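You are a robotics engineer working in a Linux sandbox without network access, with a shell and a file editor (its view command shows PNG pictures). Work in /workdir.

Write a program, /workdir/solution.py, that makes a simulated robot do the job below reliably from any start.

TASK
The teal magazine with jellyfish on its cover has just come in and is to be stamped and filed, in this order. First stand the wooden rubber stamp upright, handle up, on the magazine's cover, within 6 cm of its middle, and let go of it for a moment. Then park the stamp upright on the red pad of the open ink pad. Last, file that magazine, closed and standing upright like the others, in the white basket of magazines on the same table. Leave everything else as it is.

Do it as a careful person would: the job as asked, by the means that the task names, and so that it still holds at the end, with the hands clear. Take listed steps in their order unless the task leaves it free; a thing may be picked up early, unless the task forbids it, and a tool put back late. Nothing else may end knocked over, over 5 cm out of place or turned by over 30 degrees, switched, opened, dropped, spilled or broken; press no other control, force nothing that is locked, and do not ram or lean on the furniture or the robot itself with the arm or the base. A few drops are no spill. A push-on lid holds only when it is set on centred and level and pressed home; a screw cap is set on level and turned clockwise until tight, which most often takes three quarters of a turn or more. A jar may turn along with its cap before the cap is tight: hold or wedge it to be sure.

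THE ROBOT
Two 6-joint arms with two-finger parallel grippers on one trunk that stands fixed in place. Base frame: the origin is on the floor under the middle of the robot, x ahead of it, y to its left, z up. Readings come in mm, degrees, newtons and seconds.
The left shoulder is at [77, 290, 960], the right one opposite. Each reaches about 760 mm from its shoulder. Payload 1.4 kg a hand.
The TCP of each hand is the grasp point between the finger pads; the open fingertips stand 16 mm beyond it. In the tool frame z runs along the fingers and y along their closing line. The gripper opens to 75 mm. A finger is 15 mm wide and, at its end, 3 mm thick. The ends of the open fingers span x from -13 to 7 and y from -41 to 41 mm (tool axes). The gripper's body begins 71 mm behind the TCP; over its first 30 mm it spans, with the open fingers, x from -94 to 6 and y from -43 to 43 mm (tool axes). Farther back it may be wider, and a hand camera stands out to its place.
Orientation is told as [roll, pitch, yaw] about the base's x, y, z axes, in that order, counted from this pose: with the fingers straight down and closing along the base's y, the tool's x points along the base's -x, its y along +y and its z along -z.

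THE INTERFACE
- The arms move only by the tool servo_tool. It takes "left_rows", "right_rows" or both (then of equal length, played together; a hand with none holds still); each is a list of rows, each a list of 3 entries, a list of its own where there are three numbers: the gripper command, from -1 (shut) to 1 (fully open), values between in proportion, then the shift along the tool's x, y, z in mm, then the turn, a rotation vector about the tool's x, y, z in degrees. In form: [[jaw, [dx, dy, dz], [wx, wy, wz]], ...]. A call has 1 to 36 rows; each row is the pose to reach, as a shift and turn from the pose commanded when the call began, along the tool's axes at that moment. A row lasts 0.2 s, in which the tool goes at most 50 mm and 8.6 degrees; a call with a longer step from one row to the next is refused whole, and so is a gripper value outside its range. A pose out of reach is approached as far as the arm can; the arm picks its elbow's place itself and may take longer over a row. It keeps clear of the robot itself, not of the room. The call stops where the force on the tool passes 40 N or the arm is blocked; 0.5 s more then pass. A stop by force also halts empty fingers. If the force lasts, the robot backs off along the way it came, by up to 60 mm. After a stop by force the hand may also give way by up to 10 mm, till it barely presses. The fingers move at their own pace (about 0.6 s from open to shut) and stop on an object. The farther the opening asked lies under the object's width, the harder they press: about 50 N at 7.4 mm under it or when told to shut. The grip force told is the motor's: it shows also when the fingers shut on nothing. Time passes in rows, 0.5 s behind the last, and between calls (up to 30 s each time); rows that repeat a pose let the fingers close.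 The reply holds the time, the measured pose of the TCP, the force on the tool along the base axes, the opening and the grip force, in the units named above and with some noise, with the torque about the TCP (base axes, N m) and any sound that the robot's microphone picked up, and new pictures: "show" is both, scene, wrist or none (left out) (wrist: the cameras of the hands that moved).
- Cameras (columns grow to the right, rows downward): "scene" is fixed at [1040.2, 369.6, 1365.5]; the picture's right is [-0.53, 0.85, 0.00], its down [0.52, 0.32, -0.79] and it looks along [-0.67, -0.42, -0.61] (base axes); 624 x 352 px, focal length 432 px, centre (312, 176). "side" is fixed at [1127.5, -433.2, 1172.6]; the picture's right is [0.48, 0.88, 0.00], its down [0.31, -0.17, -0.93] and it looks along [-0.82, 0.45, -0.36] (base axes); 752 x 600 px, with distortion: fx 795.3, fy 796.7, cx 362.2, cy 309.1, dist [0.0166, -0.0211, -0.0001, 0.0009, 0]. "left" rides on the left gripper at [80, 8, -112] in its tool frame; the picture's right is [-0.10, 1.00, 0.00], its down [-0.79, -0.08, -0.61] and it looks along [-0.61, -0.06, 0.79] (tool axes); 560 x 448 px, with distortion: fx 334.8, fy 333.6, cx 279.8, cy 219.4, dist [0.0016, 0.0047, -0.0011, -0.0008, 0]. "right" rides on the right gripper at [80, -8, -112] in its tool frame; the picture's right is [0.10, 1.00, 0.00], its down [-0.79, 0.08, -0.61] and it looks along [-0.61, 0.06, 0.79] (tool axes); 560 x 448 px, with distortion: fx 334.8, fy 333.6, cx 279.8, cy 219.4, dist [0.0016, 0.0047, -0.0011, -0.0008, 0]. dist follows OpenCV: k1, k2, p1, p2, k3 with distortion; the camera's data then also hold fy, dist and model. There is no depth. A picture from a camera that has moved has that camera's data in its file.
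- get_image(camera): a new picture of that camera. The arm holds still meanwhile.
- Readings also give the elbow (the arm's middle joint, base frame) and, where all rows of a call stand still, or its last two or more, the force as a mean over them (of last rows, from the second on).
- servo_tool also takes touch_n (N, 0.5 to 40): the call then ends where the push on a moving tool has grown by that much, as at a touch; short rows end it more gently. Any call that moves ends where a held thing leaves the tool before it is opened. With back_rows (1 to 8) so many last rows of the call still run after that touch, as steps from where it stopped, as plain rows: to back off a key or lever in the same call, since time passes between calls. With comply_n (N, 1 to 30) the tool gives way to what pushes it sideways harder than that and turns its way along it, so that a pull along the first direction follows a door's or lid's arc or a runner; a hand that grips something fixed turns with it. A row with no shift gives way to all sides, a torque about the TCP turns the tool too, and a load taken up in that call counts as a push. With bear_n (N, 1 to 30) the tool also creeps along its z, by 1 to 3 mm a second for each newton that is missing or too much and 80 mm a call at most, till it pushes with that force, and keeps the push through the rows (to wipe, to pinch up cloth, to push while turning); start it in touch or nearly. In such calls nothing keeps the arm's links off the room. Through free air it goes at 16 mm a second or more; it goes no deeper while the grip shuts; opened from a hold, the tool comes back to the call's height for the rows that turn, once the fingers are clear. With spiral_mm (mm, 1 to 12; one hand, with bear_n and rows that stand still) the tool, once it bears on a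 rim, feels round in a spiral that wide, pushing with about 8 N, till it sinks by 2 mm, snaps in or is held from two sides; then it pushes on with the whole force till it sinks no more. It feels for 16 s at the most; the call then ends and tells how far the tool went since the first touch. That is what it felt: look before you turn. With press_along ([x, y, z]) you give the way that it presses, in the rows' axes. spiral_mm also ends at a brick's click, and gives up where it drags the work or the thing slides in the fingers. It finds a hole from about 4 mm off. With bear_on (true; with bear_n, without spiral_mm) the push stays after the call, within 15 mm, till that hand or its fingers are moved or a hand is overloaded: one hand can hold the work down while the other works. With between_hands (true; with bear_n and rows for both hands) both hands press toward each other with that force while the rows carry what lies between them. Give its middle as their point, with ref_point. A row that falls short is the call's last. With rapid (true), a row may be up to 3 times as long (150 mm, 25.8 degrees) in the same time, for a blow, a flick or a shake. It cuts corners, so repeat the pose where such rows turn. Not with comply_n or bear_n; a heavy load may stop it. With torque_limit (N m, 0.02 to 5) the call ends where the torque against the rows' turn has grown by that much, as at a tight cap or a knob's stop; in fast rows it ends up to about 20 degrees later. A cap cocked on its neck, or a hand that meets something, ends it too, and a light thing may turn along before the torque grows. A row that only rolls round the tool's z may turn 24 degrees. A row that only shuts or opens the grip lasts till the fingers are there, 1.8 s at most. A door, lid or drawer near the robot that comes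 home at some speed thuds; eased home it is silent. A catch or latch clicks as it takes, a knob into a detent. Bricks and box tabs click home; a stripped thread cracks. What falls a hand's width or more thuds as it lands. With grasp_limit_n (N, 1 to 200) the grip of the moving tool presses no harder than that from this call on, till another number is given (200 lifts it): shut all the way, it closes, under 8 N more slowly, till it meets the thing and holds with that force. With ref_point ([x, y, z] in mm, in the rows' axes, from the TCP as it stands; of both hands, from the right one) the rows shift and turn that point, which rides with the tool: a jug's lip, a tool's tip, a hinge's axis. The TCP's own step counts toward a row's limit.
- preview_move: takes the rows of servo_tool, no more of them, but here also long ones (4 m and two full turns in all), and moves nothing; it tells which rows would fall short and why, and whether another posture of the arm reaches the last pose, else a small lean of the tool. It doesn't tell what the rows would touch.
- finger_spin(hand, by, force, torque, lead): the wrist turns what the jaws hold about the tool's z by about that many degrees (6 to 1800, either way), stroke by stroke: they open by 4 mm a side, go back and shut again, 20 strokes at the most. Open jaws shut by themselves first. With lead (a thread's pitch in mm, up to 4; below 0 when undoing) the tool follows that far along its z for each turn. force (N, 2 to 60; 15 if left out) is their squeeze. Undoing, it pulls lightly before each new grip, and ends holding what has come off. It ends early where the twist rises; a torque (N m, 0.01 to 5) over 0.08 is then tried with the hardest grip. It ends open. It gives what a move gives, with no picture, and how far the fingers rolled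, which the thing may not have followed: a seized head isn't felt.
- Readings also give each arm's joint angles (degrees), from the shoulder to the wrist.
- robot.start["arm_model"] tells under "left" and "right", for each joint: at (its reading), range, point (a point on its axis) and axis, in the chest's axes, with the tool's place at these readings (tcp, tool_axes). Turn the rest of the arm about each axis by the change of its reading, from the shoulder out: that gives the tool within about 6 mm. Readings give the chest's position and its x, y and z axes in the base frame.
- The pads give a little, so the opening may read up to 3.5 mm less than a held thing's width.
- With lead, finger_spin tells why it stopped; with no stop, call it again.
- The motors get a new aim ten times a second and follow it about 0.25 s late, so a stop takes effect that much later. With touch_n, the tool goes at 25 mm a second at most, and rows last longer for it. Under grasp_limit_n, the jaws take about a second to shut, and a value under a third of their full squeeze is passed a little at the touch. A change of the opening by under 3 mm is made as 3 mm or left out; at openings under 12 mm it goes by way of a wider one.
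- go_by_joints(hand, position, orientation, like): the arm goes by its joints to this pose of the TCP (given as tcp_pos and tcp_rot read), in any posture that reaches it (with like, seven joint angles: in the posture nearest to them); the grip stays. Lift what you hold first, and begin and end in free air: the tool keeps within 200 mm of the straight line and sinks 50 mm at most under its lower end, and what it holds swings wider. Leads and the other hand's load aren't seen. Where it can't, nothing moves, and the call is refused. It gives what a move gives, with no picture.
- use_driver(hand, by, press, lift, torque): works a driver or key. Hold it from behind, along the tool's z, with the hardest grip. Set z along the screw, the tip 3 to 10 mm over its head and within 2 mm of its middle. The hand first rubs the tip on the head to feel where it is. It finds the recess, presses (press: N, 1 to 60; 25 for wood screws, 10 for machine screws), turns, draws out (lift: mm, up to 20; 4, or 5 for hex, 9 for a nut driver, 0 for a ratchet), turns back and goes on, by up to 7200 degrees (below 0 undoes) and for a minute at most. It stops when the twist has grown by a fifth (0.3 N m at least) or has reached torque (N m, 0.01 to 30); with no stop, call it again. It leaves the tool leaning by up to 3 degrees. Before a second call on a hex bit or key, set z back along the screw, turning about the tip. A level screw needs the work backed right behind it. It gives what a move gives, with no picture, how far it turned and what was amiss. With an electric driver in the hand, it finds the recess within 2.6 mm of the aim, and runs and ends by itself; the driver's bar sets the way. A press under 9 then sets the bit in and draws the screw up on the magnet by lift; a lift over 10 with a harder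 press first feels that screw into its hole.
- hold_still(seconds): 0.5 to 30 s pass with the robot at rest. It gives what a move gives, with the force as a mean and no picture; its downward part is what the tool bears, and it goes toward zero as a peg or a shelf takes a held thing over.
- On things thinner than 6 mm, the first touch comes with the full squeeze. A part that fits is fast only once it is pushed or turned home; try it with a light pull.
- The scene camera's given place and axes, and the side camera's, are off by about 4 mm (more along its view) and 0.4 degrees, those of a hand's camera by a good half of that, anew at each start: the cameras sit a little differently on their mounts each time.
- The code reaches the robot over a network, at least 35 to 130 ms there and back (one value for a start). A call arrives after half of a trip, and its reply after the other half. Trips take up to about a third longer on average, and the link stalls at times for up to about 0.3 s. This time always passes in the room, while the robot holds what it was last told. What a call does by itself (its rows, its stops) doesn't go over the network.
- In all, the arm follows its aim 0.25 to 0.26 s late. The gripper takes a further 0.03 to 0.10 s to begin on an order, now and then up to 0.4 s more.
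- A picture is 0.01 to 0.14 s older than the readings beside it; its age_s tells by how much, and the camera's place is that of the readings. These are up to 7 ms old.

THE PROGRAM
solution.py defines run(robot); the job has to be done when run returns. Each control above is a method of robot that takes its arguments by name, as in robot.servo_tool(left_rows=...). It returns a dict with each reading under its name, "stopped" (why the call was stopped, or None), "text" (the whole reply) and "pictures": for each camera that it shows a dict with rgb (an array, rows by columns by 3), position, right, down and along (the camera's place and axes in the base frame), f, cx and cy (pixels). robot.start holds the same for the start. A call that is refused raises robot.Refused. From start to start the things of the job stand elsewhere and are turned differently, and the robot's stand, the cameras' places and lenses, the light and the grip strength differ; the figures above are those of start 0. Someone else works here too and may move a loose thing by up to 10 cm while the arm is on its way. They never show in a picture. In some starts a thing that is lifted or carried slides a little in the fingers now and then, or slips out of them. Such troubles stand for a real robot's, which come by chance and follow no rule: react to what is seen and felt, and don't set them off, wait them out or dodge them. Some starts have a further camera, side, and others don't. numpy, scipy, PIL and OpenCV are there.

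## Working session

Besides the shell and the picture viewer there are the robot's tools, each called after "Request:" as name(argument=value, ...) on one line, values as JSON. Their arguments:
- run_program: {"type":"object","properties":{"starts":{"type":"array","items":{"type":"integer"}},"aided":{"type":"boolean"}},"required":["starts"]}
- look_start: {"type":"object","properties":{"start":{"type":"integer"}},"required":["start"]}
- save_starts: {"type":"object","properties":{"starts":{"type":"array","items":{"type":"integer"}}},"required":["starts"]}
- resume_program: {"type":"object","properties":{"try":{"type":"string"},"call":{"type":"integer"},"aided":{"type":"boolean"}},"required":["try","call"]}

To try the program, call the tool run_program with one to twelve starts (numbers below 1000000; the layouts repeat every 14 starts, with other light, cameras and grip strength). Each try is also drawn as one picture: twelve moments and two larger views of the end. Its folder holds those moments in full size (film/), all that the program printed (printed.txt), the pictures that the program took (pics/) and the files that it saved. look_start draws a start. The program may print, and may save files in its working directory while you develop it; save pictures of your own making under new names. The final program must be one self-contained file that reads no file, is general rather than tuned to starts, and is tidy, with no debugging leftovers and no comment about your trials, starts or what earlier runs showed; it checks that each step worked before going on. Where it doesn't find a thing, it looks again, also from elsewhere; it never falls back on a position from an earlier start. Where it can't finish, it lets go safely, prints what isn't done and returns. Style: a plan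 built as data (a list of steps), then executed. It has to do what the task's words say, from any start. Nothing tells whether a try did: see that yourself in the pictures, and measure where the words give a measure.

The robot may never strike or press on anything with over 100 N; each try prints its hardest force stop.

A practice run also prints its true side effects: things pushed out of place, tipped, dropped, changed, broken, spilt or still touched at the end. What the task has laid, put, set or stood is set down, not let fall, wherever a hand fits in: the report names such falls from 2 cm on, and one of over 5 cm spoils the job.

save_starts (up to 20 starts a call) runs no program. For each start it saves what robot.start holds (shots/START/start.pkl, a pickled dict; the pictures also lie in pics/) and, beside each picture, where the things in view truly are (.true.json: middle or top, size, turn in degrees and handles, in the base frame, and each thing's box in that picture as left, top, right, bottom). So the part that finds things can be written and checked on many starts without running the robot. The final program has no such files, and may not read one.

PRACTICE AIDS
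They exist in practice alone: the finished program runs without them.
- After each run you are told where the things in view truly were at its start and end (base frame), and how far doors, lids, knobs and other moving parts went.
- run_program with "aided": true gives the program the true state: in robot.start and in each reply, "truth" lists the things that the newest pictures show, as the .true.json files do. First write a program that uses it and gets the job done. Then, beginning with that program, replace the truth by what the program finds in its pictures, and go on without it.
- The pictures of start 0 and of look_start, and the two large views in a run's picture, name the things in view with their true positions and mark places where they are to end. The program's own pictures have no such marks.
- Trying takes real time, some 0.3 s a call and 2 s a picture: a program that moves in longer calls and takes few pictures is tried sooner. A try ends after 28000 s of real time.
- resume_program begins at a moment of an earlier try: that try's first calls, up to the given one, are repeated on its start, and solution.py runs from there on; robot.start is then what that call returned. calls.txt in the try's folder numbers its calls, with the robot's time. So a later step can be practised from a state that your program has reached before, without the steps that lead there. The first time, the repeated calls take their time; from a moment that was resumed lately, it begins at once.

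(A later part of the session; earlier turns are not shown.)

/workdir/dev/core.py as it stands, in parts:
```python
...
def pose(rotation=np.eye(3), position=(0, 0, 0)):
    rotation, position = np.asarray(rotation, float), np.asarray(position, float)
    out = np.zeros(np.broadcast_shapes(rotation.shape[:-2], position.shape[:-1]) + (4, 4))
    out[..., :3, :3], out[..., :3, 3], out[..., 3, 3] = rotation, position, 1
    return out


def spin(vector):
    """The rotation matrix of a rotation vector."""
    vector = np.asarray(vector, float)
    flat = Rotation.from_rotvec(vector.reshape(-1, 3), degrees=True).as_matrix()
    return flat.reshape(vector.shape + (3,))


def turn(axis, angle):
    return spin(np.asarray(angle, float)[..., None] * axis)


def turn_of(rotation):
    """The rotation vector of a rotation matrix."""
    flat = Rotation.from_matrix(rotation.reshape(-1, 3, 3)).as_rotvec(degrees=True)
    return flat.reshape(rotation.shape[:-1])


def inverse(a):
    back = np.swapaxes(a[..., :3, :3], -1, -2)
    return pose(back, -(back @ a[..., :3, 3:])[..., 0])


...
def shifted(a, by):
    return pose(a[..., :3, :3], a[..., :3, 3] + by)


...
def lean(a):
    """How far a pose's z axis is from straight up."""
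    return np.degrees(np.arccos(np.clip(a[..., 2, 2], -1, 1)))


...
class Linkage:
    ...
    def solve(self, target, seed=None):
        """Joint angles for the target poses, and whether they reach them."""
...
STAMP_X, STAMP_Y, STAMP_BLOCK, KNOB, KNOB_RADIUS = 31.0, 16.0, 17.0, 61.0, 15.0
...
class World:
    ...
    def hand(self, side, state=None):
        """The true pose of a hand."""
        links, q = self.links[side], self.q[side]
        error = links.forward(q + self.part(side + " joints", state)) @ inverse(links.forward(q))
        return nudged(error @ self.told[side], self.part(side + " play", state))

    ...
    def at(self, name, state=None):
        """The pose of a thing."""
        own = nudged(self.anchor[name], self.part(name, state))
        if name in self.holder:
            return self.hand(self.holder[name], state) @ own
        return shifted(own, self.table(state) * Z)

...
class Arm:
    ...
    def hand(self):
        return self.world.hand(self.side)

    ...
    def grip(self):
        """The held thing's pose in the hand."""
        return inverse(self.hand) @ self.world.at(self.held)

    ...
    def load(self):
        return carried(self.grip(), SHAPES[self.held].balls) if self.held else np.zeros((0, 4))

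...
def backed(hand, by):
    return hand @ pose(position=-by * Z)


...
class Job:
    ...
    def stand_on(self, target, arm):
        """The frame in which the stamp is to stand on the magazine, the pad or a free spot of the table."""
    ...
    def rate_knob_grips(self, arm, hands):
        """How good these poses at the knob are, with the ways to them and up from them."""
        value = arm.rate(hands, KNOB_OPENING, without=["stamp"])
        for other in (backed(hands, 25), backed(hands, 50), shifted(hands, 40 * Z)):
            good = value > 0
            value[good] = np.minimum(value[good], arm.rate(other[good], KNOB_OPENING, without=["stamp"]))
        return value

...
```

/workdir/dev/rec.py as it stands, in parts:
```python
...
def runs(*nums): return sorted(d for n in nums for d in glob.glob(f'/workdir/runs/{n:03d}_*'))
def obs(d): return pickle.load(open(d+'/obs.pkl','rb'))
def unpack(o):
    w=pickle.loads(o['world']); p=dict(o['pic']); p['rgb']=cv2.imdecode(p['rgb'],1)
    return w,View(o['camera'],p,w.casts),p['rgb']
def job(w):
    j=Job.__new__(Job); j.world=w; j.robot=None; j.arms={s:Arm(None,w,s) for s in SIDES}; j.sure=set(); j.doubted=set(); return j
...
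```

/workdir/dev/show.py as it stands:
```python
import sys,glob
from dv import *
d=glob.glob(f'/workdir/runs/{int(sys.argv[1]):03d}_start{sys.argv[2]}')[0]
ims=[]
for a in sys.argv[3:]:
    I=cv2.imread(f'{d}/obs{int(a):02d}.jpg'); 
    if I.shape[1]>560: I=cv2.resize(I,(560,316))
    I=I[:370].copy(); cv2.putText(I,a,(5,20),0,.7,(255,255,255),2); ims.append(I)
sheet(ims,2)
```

View /workdir/runs/012_start101/film.png

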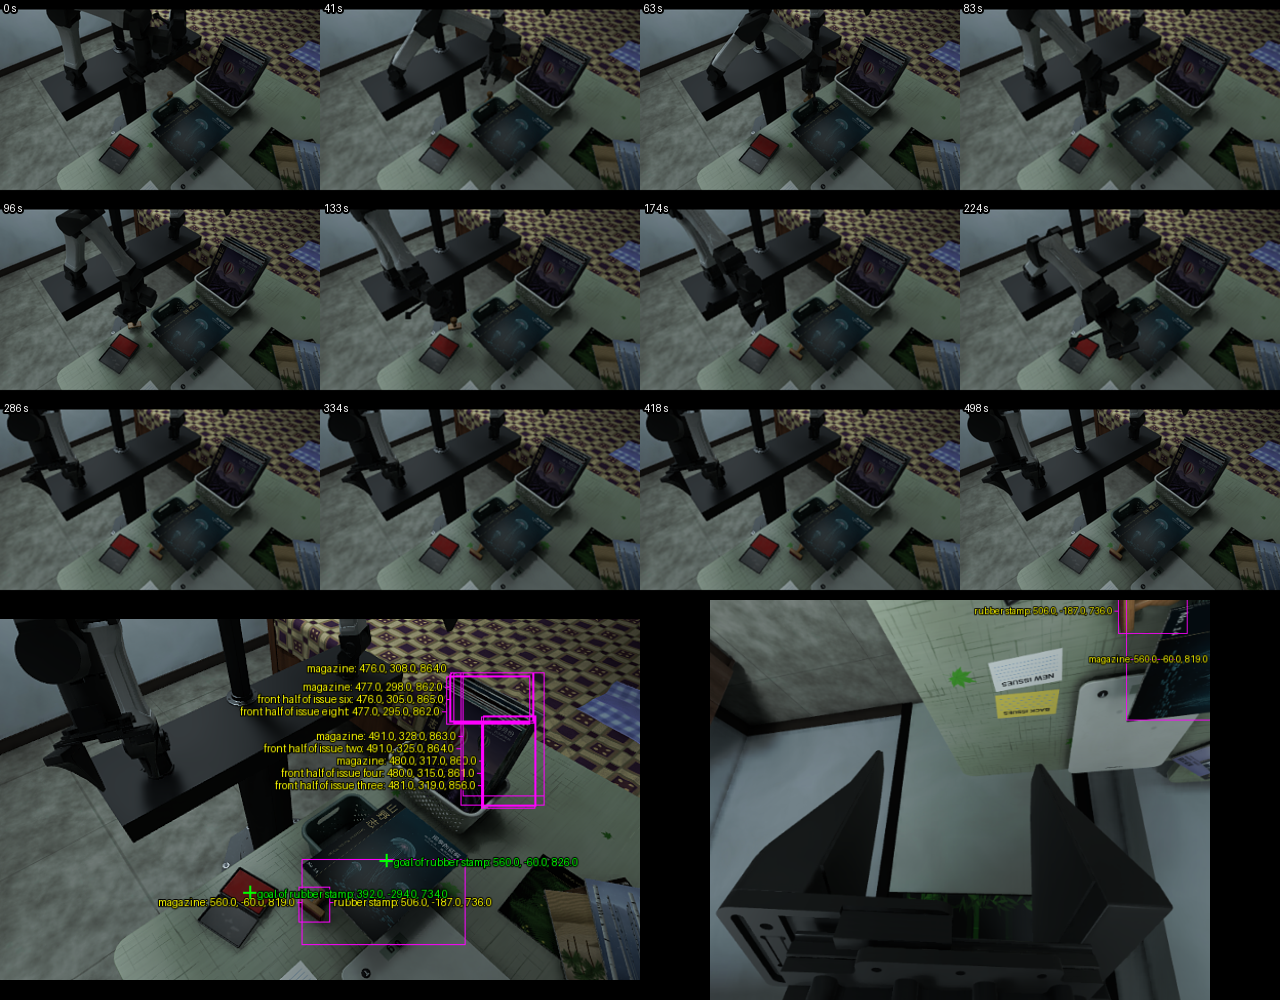

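```bash
cd /workdir/dev && sed -n '76,135p' ../runs/012_start101/log.txt | sed 's/, /,/g' | cut -c1-170; grep -n -E '^\[(109|11[0-9]) ' ../runs/012_start101/log.txt | sed 's/, /,/g' | cut -c1-150
```

```text
[ 41 122.6]   route right room 24 0s
[ 42 128.8]   #3 r 28 rows [301.8,-219.4,834.4] w 46.1 g 0.0 F [-1.0,0.5,3.0] 
[ 43 128.8] OBS18 right mag-6/0.33 tra+25/0.76 pad+50/0.92 sta+90/0.92
[ 43 128.8]   route right room 23 0s
[ 44 132.9]   #4 r 11 rows [322.4,-232.3,820.9] w 46.1 g 0.1 F [-0.3,1.0,1.8] 
[ 45 132.9] OBS19 right tra+43/0.79 pad+23/1.00 sta+99/0.92
[ 46 135.8]   #5 r 8 rows [330.0,-219.5,800.8] w 46.1 g 0.2 F [0.6,-0.7,1.7] 
[ 46 135.8]   settled [-0.4,1.1,1.1,0.2,-0.2,0.4]
[ 47 135.8] OBS20 right tra+40/0.75 pad+20/1.00 sta+103/0.81
[ 48 139.1]   #6 r 9 rows [335.7,-207.6,777.1] w 46.1 g 0.0 F [-2.0,-1.0,1.1] 
[ 48 139.1]   settled [-1.7,0.2,-1.5,0.1,0.4,-0.2]
[ 49 139.1] OBS21 right tra+27/0.67 pad+19/1.00 sta+101/0.69
[ 50 141.2]   #7 r 4 rows [338.3,-207.2,778.2] w 46.1 g 0.0 F [-0.4,-0.2,-2.6] 
[ 50 141.2]   settled [0.8,0.1,-0.4,-0.1,-0.1,0.0]
[ 51 143.8]   #8 r 7 rows [338.2,-208.0,778.2] w 30.1 g 27.9 F [0.5,-0.1,-0.8] 
[ 52 145.6]   #9 r 6 rows [335.9,-209.3,791.5] w 30.1 g 27.5 F [-0.6,0.6,-2.3] 
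[ 53 147.5]   #10 r 6 rows [335.2,-213.0,801.8] w 30.1 g 28.5 F [3.2,0.1,-2.0] 
[ 54 147.5] OBS22 right tra+33/0.67 pad+16/1.00 sta+90/0.91
[ 55 147.5] OBS23 scene mag+189/0.79 bas+52/0.85 tra+35/0.91 pad+65/1.00 sta+52/0.56
[ 55 147.5] set_stamp magazine
[ 55 147.5]   route right room 24 2s
[ 56 155.7]   #1 r 30 rows [392.6,-271.8,895.9] w 0.0 g 43.7 F [0.8,0.3,0.3] stopped in row 14 (right hand): the held thing left the tool; the commanded pose is now the m
[ 56 155.7] PRINT Trouble in trying to stand the stamp on the magazine's cover: the right arm was stopped: stopped in row 14 (right hand): the held thing left the tool; t
[ 56 155.7] recover
[ 57 157.5]   #2 r 6 rows [392.6,-271.9,895.9] w 0.0 g 44.1 F [0.3,0.0,0.0] 
[ 58 159.9]   #3 r 8 rows [392.7,-272.1,895.9] w 22.1 g 0.1 F [-0.9,-0.1,-0.1] 
[ 59 161.7]   #4 r 4 rows [392.7,-271.8,896.0] w 75.0 g 0.1 F [-1.6,0.5,-1.0] 
[ 59 161.7] take_stamp magazine
[ 59 161.7] locate stamp
[ 59 161.7]   route right room 72 0s
[ 60 164.5]   #1 r 9 rows [368.9,-294.7,899.8] w 75.0 g 0.1 F [-3.8,-0.9,-0.8] 
[ 61 164.5]   SEEK right stamp  False False False 3s
[ 61 164.5]   SEEK right stamp  False False False 3s
[ 61 164.5] OBS24 right mag+22/0.77 tra+26/0.96 pad+54/1.00 sta!73/0.00
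[ 61 164.5]   route right room 76 0s
[ 62 173.7]   #2 r 9 rows [337.2,-305.3,887.5] w 75.0 g 0.0 F [3.6,0.8,0.6] 
[ 63 173.7]   SEEK right stamp  False False False 3s
[ 63 173.7]   SEEK right stamp  False False False 3s
[ 63 173.7] OBS25 right mag+61/0.97 tra+33/0.79 pad+50/1.00 sta!81/0.00
[ 64 173.7]   SEEK scene stamp anywhere False False False 3s
[ 64 173.7] OBS26 scene mag+189/0.75 bas+52/0.85 tra+35/0.89 pad+50/1.00 sta!84/0.00
[ 64 173.7]   route right room 78 0s
[ 65 187.3]   #3 r 12 rows [287.9,-93.0,955.6] w 75.0 g 0.0 F [-2.3,-3.4,-1.8] 
[ 66 187.3]   SEEK right stamp anywhere False False False 3s
[ 66 187.3] OBS27 right mag+158/0.89 bas-7/1.00 tra+47/0.74
[ 66 187.3]   route right room 82 0s
[ 67 196.1]   #4 r 22 rows [372.7,-285.9,910.9] w 75.0 g 0.0 F [0.3,1.4,1.2] 
[ 68 196.1]   SEEK right stamp anywhere False False False 3s
[ 68 196.1] OBS28 right mag+49/0.78 tra+13/0.54 pad+53/1.00 sta!79/0.00
[ 68 196.1]   route right room 85 0s
[ 69 203.2]   #5 r 11 rows [302.7,-387.0,1088.3] w 75.0 g 0.0 F [0.0,0.9,-2.7] 
[ 69 203.2]   route left room 33 2s
[ 70 209.5]   #6 l 19 rows [343.1,141.4,962.5] w 75.0 g 0.0 F [-0.6,-0.2,1.0] 
[ 71 209.5]   SEEK left stamp anywhere False False False 2s
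[ 71 209.5] OBS29 left mag+135/0.84 bas+48/0.54 tra+34/0.79
[ 71 209.5]   route left room 40 2s
[ 72 218.8]   #7 l 20 rows [308.7,391.6,1083.1] w 75.0 g 0.0 F [1.6,0.0,1.3] 
[ 72 218.8]   route right room 56 0s
[ 73 224.4]   #8 r 23 rows [537.4,-246.5,892.9] w 75.0 g 0.0 F [-5.6,-0.8,-1.0] 
[ 74 224.4]   SEEK right stamp anywhere False False False 3s
223:[109 366.4]   SEEK scene stamp anywhere False False False 3s
224:[109 366.4] OBS47 scene mag+189/0.80 bas+52/0.85 tra+38/0.82 pad+49/1.00 sta!84/0.00
225:[109 366.4]   route right room 78 0s
226:[110 379.8]   #3 r 12 rows [285.7,-92.0,955.7] w 75.0 g 0.0 F [-2.2,-3.4,-1.4] 
227:[111 379.8]   SEEK right stamp anywhere True [669.6,111.4,832.9] 86 3s
228:[111 379.8] OBS48 right mag+157/0.90 bas-6/1.00 tra+47/0.77 sta+31/0.87
229:[111 379.8]   route right room 111 0s
230:[112 386.7]   #4 r 13 rows [542.8,-7.3,966.0] w 75.0 g 0.1 F [-6.2,-3.6,-1.9] 
231:[113 386.7]   SEEK right stamp  False False False 1s
232:[113 386.7]   SEEK right stamp  False False False 1s
233:[113 386.7] OBS49 right mag+61/0.97 bas+12/1.00 sta!101/0.00
234:[113 386.7]   route right room 79 0s
235:[114 396.6]   #5 r 30 rows [372.0,-280.1,907.3] w 75.0 g 0.0 F [4.0,1.0,0.3] 
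236:[115 396.6]   SEEK right stamp anywhere False False False 3s
237:[115 396.6] OBS50 right mag+48/0.88 tra+13/0.85 pad+63/1.00
238:[115 396.6]   route right room 103 0s
239:[116 403.0]   #6 r 11 rows [300.7,-385.1,1087.2] w 75.0 g 0.0 F [0.0,0.5,-1.8] 
240:[116 403.0]   route left room 53 2s
241:[117 408.5]   #7 l 16 rows [344.7,158.5,963.3] w 75.0 g 0.0 F [0.2,1.4,2.1] 
242:[118 408.5]   SEEK left stamp anywhere False False False 2s
243:[118 408.5] OBS51 left mag+138/0.80 bas+48/0.67 tra+39/0.90 sta!109/0.00
244:[118 408.5]   route left room 29 2s
245:[119 418.4]   #8 l 20 rows [307.3,388.7,1084.8] w 75.0 g 0.1 F [0.4,-1.5,-0.8] 
246:[119 418.4]   route right room 56 0s
```

```bash
cd /workdir/dev && python3 show.py 12 101 22 23 24 25 26 28
```

```text
(no output)
```

View /workdir/dev/view/a.png

```text
The path /workdir/dev/view/a.png does not exist. Please provide a valid path.
```

```bash
cd /workdir/dev && grep -n "def sheet" -A6 dv.py; cat rec.py crop.py
```

```text
26:def sheet(ims,n,path='/workdir/view/a.png',k=1):
27-    h=max(i.shape[0] for i in ims); w=max(i.shape[1] for i in ims)
28-    ims=[cv2.copyMakeBorder(i,0,h-i.shape[0],0,w-i.shape[1],0) for i in ims]
29-    while len(ims)%n: ims.append(np.zeros_like(ims[0]))
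30-    I=np.vstack([np.hstack(ims[i:i+n]) for i in range(0,len(ims),n)])
31-    cv2.imwrite(path,I if k==1 else cv2.resize(I,None,fx=k,fy=k,interpolation=cv2.INTER_AREA))
32-def errs(w,T):
import pickle,glob,sys
import core
from core import *
from multiprocessing import Pool
np.set_printoptions(precision=2,suppress=True,linewidth=170)
def runs(*nums): return sorted(d for n in nums for d in glob.glob(f'/workdir/runs/{n:03d}_*'))
def obs(d): return pickle.load(open(d+'/obs.pkl','rb'))
def unpack(o):
    w=pickle.loads(o['world']); p=dict(o['pic']); p['rgb']=cv2.imdecode(p['rgb'],1)
    return w,View(o['camera'],p,w.casts),p['rgb']
def job(w):
    j=Job.__new__(Job); j.world=w; j.robot=None; j.arms={s:Arm(None,w,s) for s in SIDES}; j.sure=set(); j.doubted=set(); return j
def pmap(f,xs):
    with Pool(2) as p: return [y for ys in p.map(f,xs,1) for y in ys]
# crop.py RUN:START:OBS:x0:y0:x1:y1 ... -> raw + overlay crops
import sys,pickle
from dv import *
ims=[]
for a in sys.argv[1:]:
    r,s,o,*box=a.split(':'); x0,y0,x1,y1=map(int,box); d=f'/workdir/runs/{int(r):03d}_start{s}'
    raw=cv2.imdecode(pickle.load(open(d+'/obs.pkl','rb'))[int(o)]['pic']['rgb'],1)[...,::-1]
    for I in (raw,cv2.imread(f'{d}/obs{int(o):02d}.jpg')):
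        k=400/max(x1-x0,y1-y0); c=I[y0:y1,x0:x1].astype(float); c=np.clip(c*min(2.5,200/np.percentile(raw[y0:y1,x0:x1],97)),0,255).astype(np.uint8)
        ims.append(cv2.resize(c,None,fx=k,fy=k,interpolation=cv2.INTER_CUBIC))
sheet(ims,2)
```

View /workdir/view/a.png

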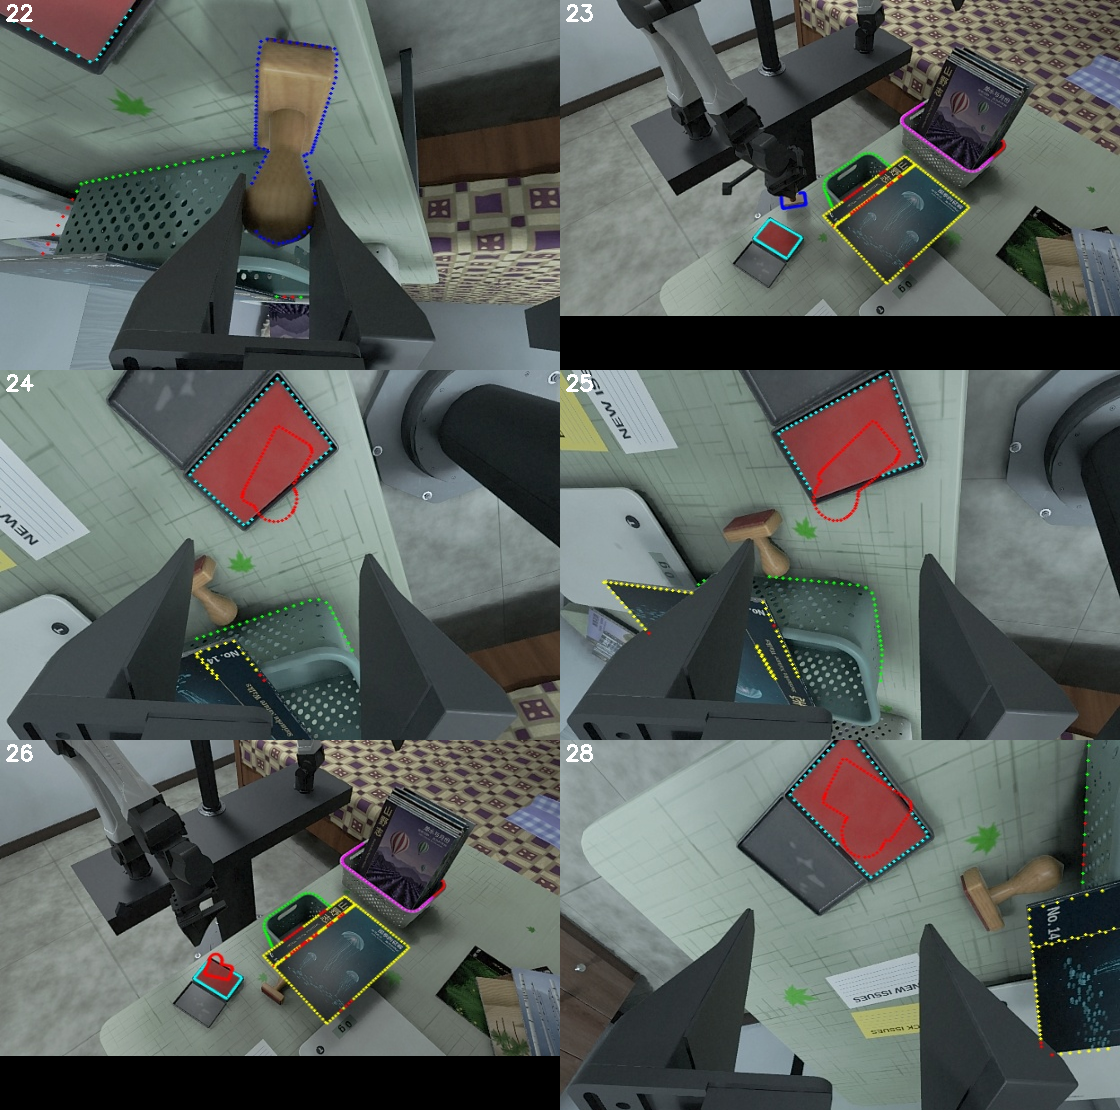

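```bash
cd /workdir && sed -n '48,60p' runs/012_start101/calls.txt | cut -c1-160; cat > solution.py <<'E'
import pickle
def run(robot):
    st,C=pickle.load(open('/workdir/runs/012_start101/calls.pkl','rb'))
    c=[c for c in C if c['call']==56][0]
    rows=c['k']['right_rows']
    import numpy as np
    from scipy.spatial.transform import Rotation as R
    def P(r):
        T=np.eye(4); T[:3,:3]=R.from_rotvec(r[2],degrees=True).as_matrix(); T[:3,3]=r[1]; return T
    base=np.eye(4)
    for i in range(0,18,3):
        rr=[np.linalg.inv(base)@P(r) for r in rows[i:i+3]]; base=P(rows[i+2])
        rep=robot.servo_tool(right_rows=[[-1,T[:3,3].tolist(),R.from_matrix(T[:3,:3]).as_rotvec(degrees=True).tolist()] for T in rr],show='wrist')
        print(i,rep['t'],rep['right_tcp_pos'],rep['right_width'],rep['stopped'])
E
```

```text
48 139.1 s servo_tool
49 139.2 s get_image
50 141.2 s servo_tool
51 143.8 s servo_tool
52 145.6 s servo_tool
53 147.5 s servo_tool
54 147.5 s get_image
55 148.6 s get_image
56 155.7 s servo_tool
57 157.5 s servo_tool
58 159.9 s servo_tool
59 161.7 s servo_tool
60 164.5 s servo_tool
```

Request:
resume_program(try="012_start101", call=55)

```text
start 101: the program ran to its end; ended at 157 s after 6 calls; force stops 0; side effects: stamp tipped; stamp was dropped, not set down; rubber stamp was let fall 9 cm into its place; picture: runs/013_start101/film.png
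truly, at the start (base frame, mm): rubber stamp middle [331.0, 27.0, 759.0], turned -77.0 degrees; magazine middle [560.0, -60.0, 819.0], turned 0.0 degrees; ink pad top [392.0, -294.0, 734.0], turned -162.0 degrees; plastic basket middle [510.0, -60.0, 769.0], turned 0.0 degrees; front half of issue fourteen middle [560.0, -60.0, 822.0], turned to -0.0 degrees (shut 0.0, open 178.0); front half of issue thirteen middle [482.0, 251.0, 857.0], turned to -0.0 degrees (shut 0.0, open 178.0); magazine middle [482.0, 254.0, 856.0], turned 0.0 degrees; front half of issue twelve middle [487.0, 263.0, 858.0], turned to -0.0 degrees (shut 0.0, open 178.0); front half of issue eleven middle [479.0, 274.0, 859.0], turned to -0.0 degrees (shut 0.0, open 178.0); ink pad middle [403.0, -328.0, 728.0], turned -162.0 degrees; magazine middle [487.0, 265.0, 857.0], turned 0.0 degrees; magazine middle [479.0, 276.0, 858.0], turned 0.0 degrees; front half of issue ten middle [483.0, 285.0, 860.0], turned to -0.0 degrees (shut 0.0, open 178.0); magazine middle [483.0, 287.0, 859.0], turned 0.0 degrees; front half of issue eight middle [477.0, 295.0, 862.0], turned to -0.0 degrees (shut 0.0, open 178.0); front half of issue nine middle [482.0, 289.0, 855.0], turned to -0.0 degrees (shut 0.0, open 178.0)
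truly, at the end (base frame, mm): rubber stamp middle [470.0, -178.0, 736.0], turned -175.0 degrees; magazine middle [560.0, -60.0, 819.0], turned 0.0 degrees; ink pad top [392.0, -294.0, 734.0], turned -162.0 degrees; ink pad middle [403.0, -328.0, 728.0], turned -162.0 degrees; front half of issue fourteen middle [560.0, -60.0, 822.0], turned to -0.0 degrees (shut 0.0, open 178.0); plastic basket middle [510.0, -60.0, 769.0], turned 0.0 degrees; magazine middle [476.0, 308.0, 864.0], turned 0.0 degrees; front half of issue six middle [476.0, 305.0, 865.0], turned to -0.0 degrees (shut 0.0, open 178.0); magazine middle [481.0, 332.0, 858.0], turned 0.0 degrees; front half of issue one middle [481.0, 330.0, 858.0], turned to -0.0 degrees (shut 0.0, open 178.0); magazine middle [480.0, 317.0, 860.0], turned 0.0 degrees; front half of issue four middle [480.0, 315.0, 861.0], turned to -0.0 degrees (shut 0.0, open 178.0); magazine middle [491.0, 328.0, 863.0], turned 0.0 degrees; front half of issue two middle [491.0, 325.0, 864.0], turned to -0.0 degrees (shut 0.0, open 178.0); magazine middle [481.0, 322.0, 856.0], turned 0.0 degrees; magazine middle [477.0, 298.0, 862.0], turned 0.0 degrees
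truly, parts that move: front half of issue fourteen turns from 0 (shut) to 178 (open) degrees: -0 at the start, -0 to -0 on the way, -0 at the end; front half of issue thirteen turns from 0 (shut) to 178 (open) degrees: -0 at the start, -0 to -0 on the way, -0 at the end; front half of issue twelve turns from 0 (shut) to 178 (open) degrees: -0 at the start, -0 to -0 on the way, -0 at the end; front half of issue eleven turns from 0 (shut) to 178 (open) degrees: -0 at the start, -0 to -0 on the way, -0 at the end; front half of issue ten turns from 0 (shut) to 178 (open) degrees: -0 at the start, -0 to -0 on the way, -0 at the end; front half of issue eight turns from 0 (shut) to 178 (open) degrees: -0 at the start, -0 to -0 on the way, -0 at the end; front half of issue nine turns from 0 (shut) to 178 (open) degrees: -0 at the start, -0 to -0 on the way, -0 at the end; front half of issue six turns from 0 (shut) to 178 (open) degrees: -0 at the start, -0 to -0 on the way, -0 at the end
0 150.1 [336.4, -215.1, 803.2] 30.1 None
3 151.3 [351.9, -224.6, 814.3] 30.1 None
6 152.5 [369.2, -241.0, 836.2] 30.1 None
9 154.2 [385.8, -259.1, 869.6] 11.5 stopped in row 3 (right hand): the held thing left the tool; the commanded pose is now the measured one
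12 155.4 [393.0, -279.4, 913.8] 0.0 None
15 156.7 [408.7, -227.6, 923.7] 0.0 None
```

```bash
cd /workdir && ls runs/013_start101/pics | head -20; python3 - <<'E'
import cv2,glob,numpy as np
fs=sorted(glob.glob('/workdir/runs/013_start101/pics/*right.png'))[-6:-1]
ims=[cv2.resize(cv2.imread(f)[:330,130:430],None,fx=.8,fy=.8) for f in fs]
cv2.imwrite('/workdir/view/a.png',np.hstack(ims)); print(fs)
E
```

```text
073_scene.json
073_scene.png
074_right.json
074_right.png
075_right.json
075_right.png
076_right.json
076_right.png
077_right.json
077_right.png
078_right.json
078_right.png
079_right.json
079_right.png
['/workdir/runs/013_start101/pics/074_right.png', '/workdir/runs/013_start101/pics/075_right.png', '/workdir/runs/013_start101/pics/076_right.png', '/workdir/runs/013_start101/pics/077_right.png', '/workdir/runs/013_start101/pics/078_right.png']
```

View /workdir/view/a.png

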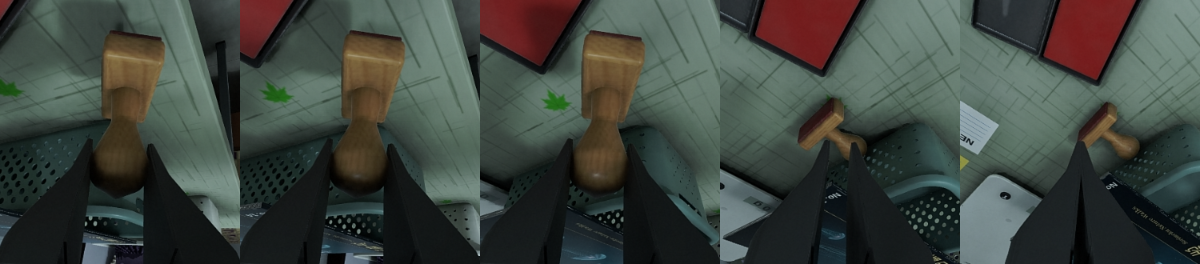

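```bash
cd /workdir/dev && cp wrap.py ../solution.py; python3 - <<'E'
import pickle,cv2,numpy as np
O=pickle.load(open('/workdir/runs/012_start101/obs.pkl','rb'))
ims=[]
for i,o in enumerate(O):
    if o['camera']=='scene' and i>23:
        I=cv2.imdecode(o['pic']['rgb'],1)[235:305,270:350,::-1]; I=cv2.resize(np.clip(I*1.6,0,255).astype(np.uint8),None,fx=2.5,fy=2.5); cv2.putText(I,str(i),(3,15),0,.6,(255,255,255),1); ims.append(I)
cv2.imwrite('/workdir/view/a.png',np.hstack(ims))
E
```

```text
(no output)
```

View /workdir/view/a.png

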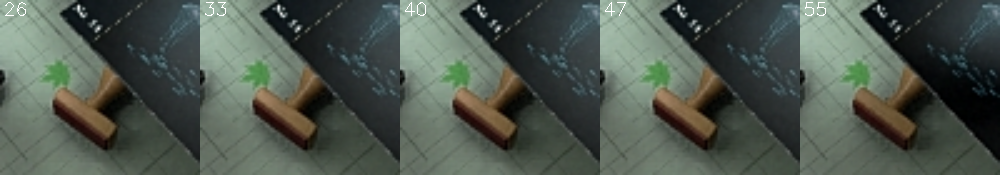

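```bash
cd /workdir/dev && export OPENBLAS_NUM_THREADS=1 && cat > t40.py <<'E'
from rec import *
O=obs(runs(12)[0])
for i in (4,5,8,9,10,11):
    w,v,_=unpack(O[i]); j=job(w); arm=j.arms['right']
    g=inverse(arm.grip()) if arm.held else pose(np.transpose([np.cross([6.4,-7.7,0],[-3.2,-2.7,-9.1])/100,np.array([6.4,-7.7,0])/10,np.array([-3.2,-2.7,-9.1])/10]),KNOB*Z)
    g[:3,:3]=spin(turn_of(g[:3,:3]))
    yaws=np.arange(0,360,4.); hands=j.stand_on('magazine',arm)@pose(turn(Z,yaws))@g
    val=j.rate_knob_grips(arm,hands); k=np.argmax(val)
    q,ok=arm.links.solve(np.array([hands[k],backed(hands[k],50),shifted(hands[k],40*Z)]))
    print(i,'tilt',(180-lean(g)).round(1),g[:3,3],'val',val.max().round(1),'yaw',yaws[k],ok,q[:,2],q[2],w.at('magazine')[:3,3])
E
python3 t40.py
```

```text
4 tilt 24.7 [ 0.  0. 61.] val 25.0 yaw 136.0 [ True  True  True] [56.39 55.52 46.11] [ 27.28  50.19  46.11  62.25 102.54  29.13] [560.91 -59.85 819.76]
5 tilt 24.7 [ 0.  0. 61.] val 25.0 yaw 136.0 [ True  True  True] [56.71 55.84 46.52] [ 27.28  49.97  46.52  62.05 102.54  29.13] [560.43 -60.1  819.68]
8 tilt 24.7 [ 0.  0. 61.] val 25.0 yaw 136.0 [ True  True  True] [56.2  55.36 45.88] [ 27.22  50.35  45.88  62.3  102.52  29.08] [561.54 -60.12 819.5 ]
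9 tilt 25.3 [ 0.62 -0.41 59.53] val 25.0 yaw 132.0 [ True  True  True] [56.23 55.22 46.02] [ 27.57  50.46  46.02  62.44 104.22  32.85] [561.67 -60.04 819.62]
10 tilt 11.5 [ 1.17 -1.43 63.16] val -99.0 yaw 0.0 [False False False] [9.14 2.   5.5 ] [ 27.32  70.46   5.5   88.   103.28 118.  ] [561.63 -60.09 819.77]
11 tilt 17.6 [ 1.17 -1.84 62.68] val -0.4 yaw 116.0 [ True False False] [19.57 25.83 27.04] [ 26.3   60.07  27.04  79.48 103.23  48.15] [561.46 -60.76 819.92]
```

```bash
cd /workdir/dev && export OPENBLAS_NUM_THREADS=1 && cat > t41.py <<'E'
from rec import *
for d in runs(*map(int,sys.argv[1:])):
    out=[]
    for i,o in enumerate(obs(d)):
        w=pickle.loads(o['world'])
        if 'stamp' in w.holder:
            g=inverse(w.at('stamp'))@w.hand(w.holder['stamp']); out.append(f"{180-lean(g):.0f}")
        elif out and out[-1]!='|': out.append('|')
    print(d[-8:],' '.join(out))
E
python3 t41.py 12 9
```

```text
_start10 25 24 24 24 24 23 23 24 | 35 36 35 36 36 36 36 35 |
_start12 40 42 42 42 42 41 41 42 | 40 39 39 40 40 39 39 39 |
_start17 30 30 29 30 30 30 30 29 | 35 35 35 35 35 35 35 35 |
_start26 40 42 42 41 41 42 42 42 | 40 38 39 38 38 39 38 39 |
start101 25 11 18 23 23 22 21 21 | 35 33 |
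start102 35 36 36 37 37 36 36 35 | 35 34 35 35 36 35 35 34 |
start103 40 41 41 40 40 39 40 40 | 50 47 48 48 48 49 49 49 |
start104 35 31 32 34 34 34 34 33 | 35 34 34 33 33 33 33 33 |
start108 25 25 25 25 24 24 23 23 | 35 37 36 37 37 37 37 37 |
start110 35 39 38 39 38 38 38 39 | 40 43 43 42 43 43 43 43 |
start112 35 35 35 35 35 35 34 34 | 35 34 35 34 34 33 33 34 |
start113 25 26 26 26 26 26 26 26 | 35 33 33 35 35 35 35 34 |
```

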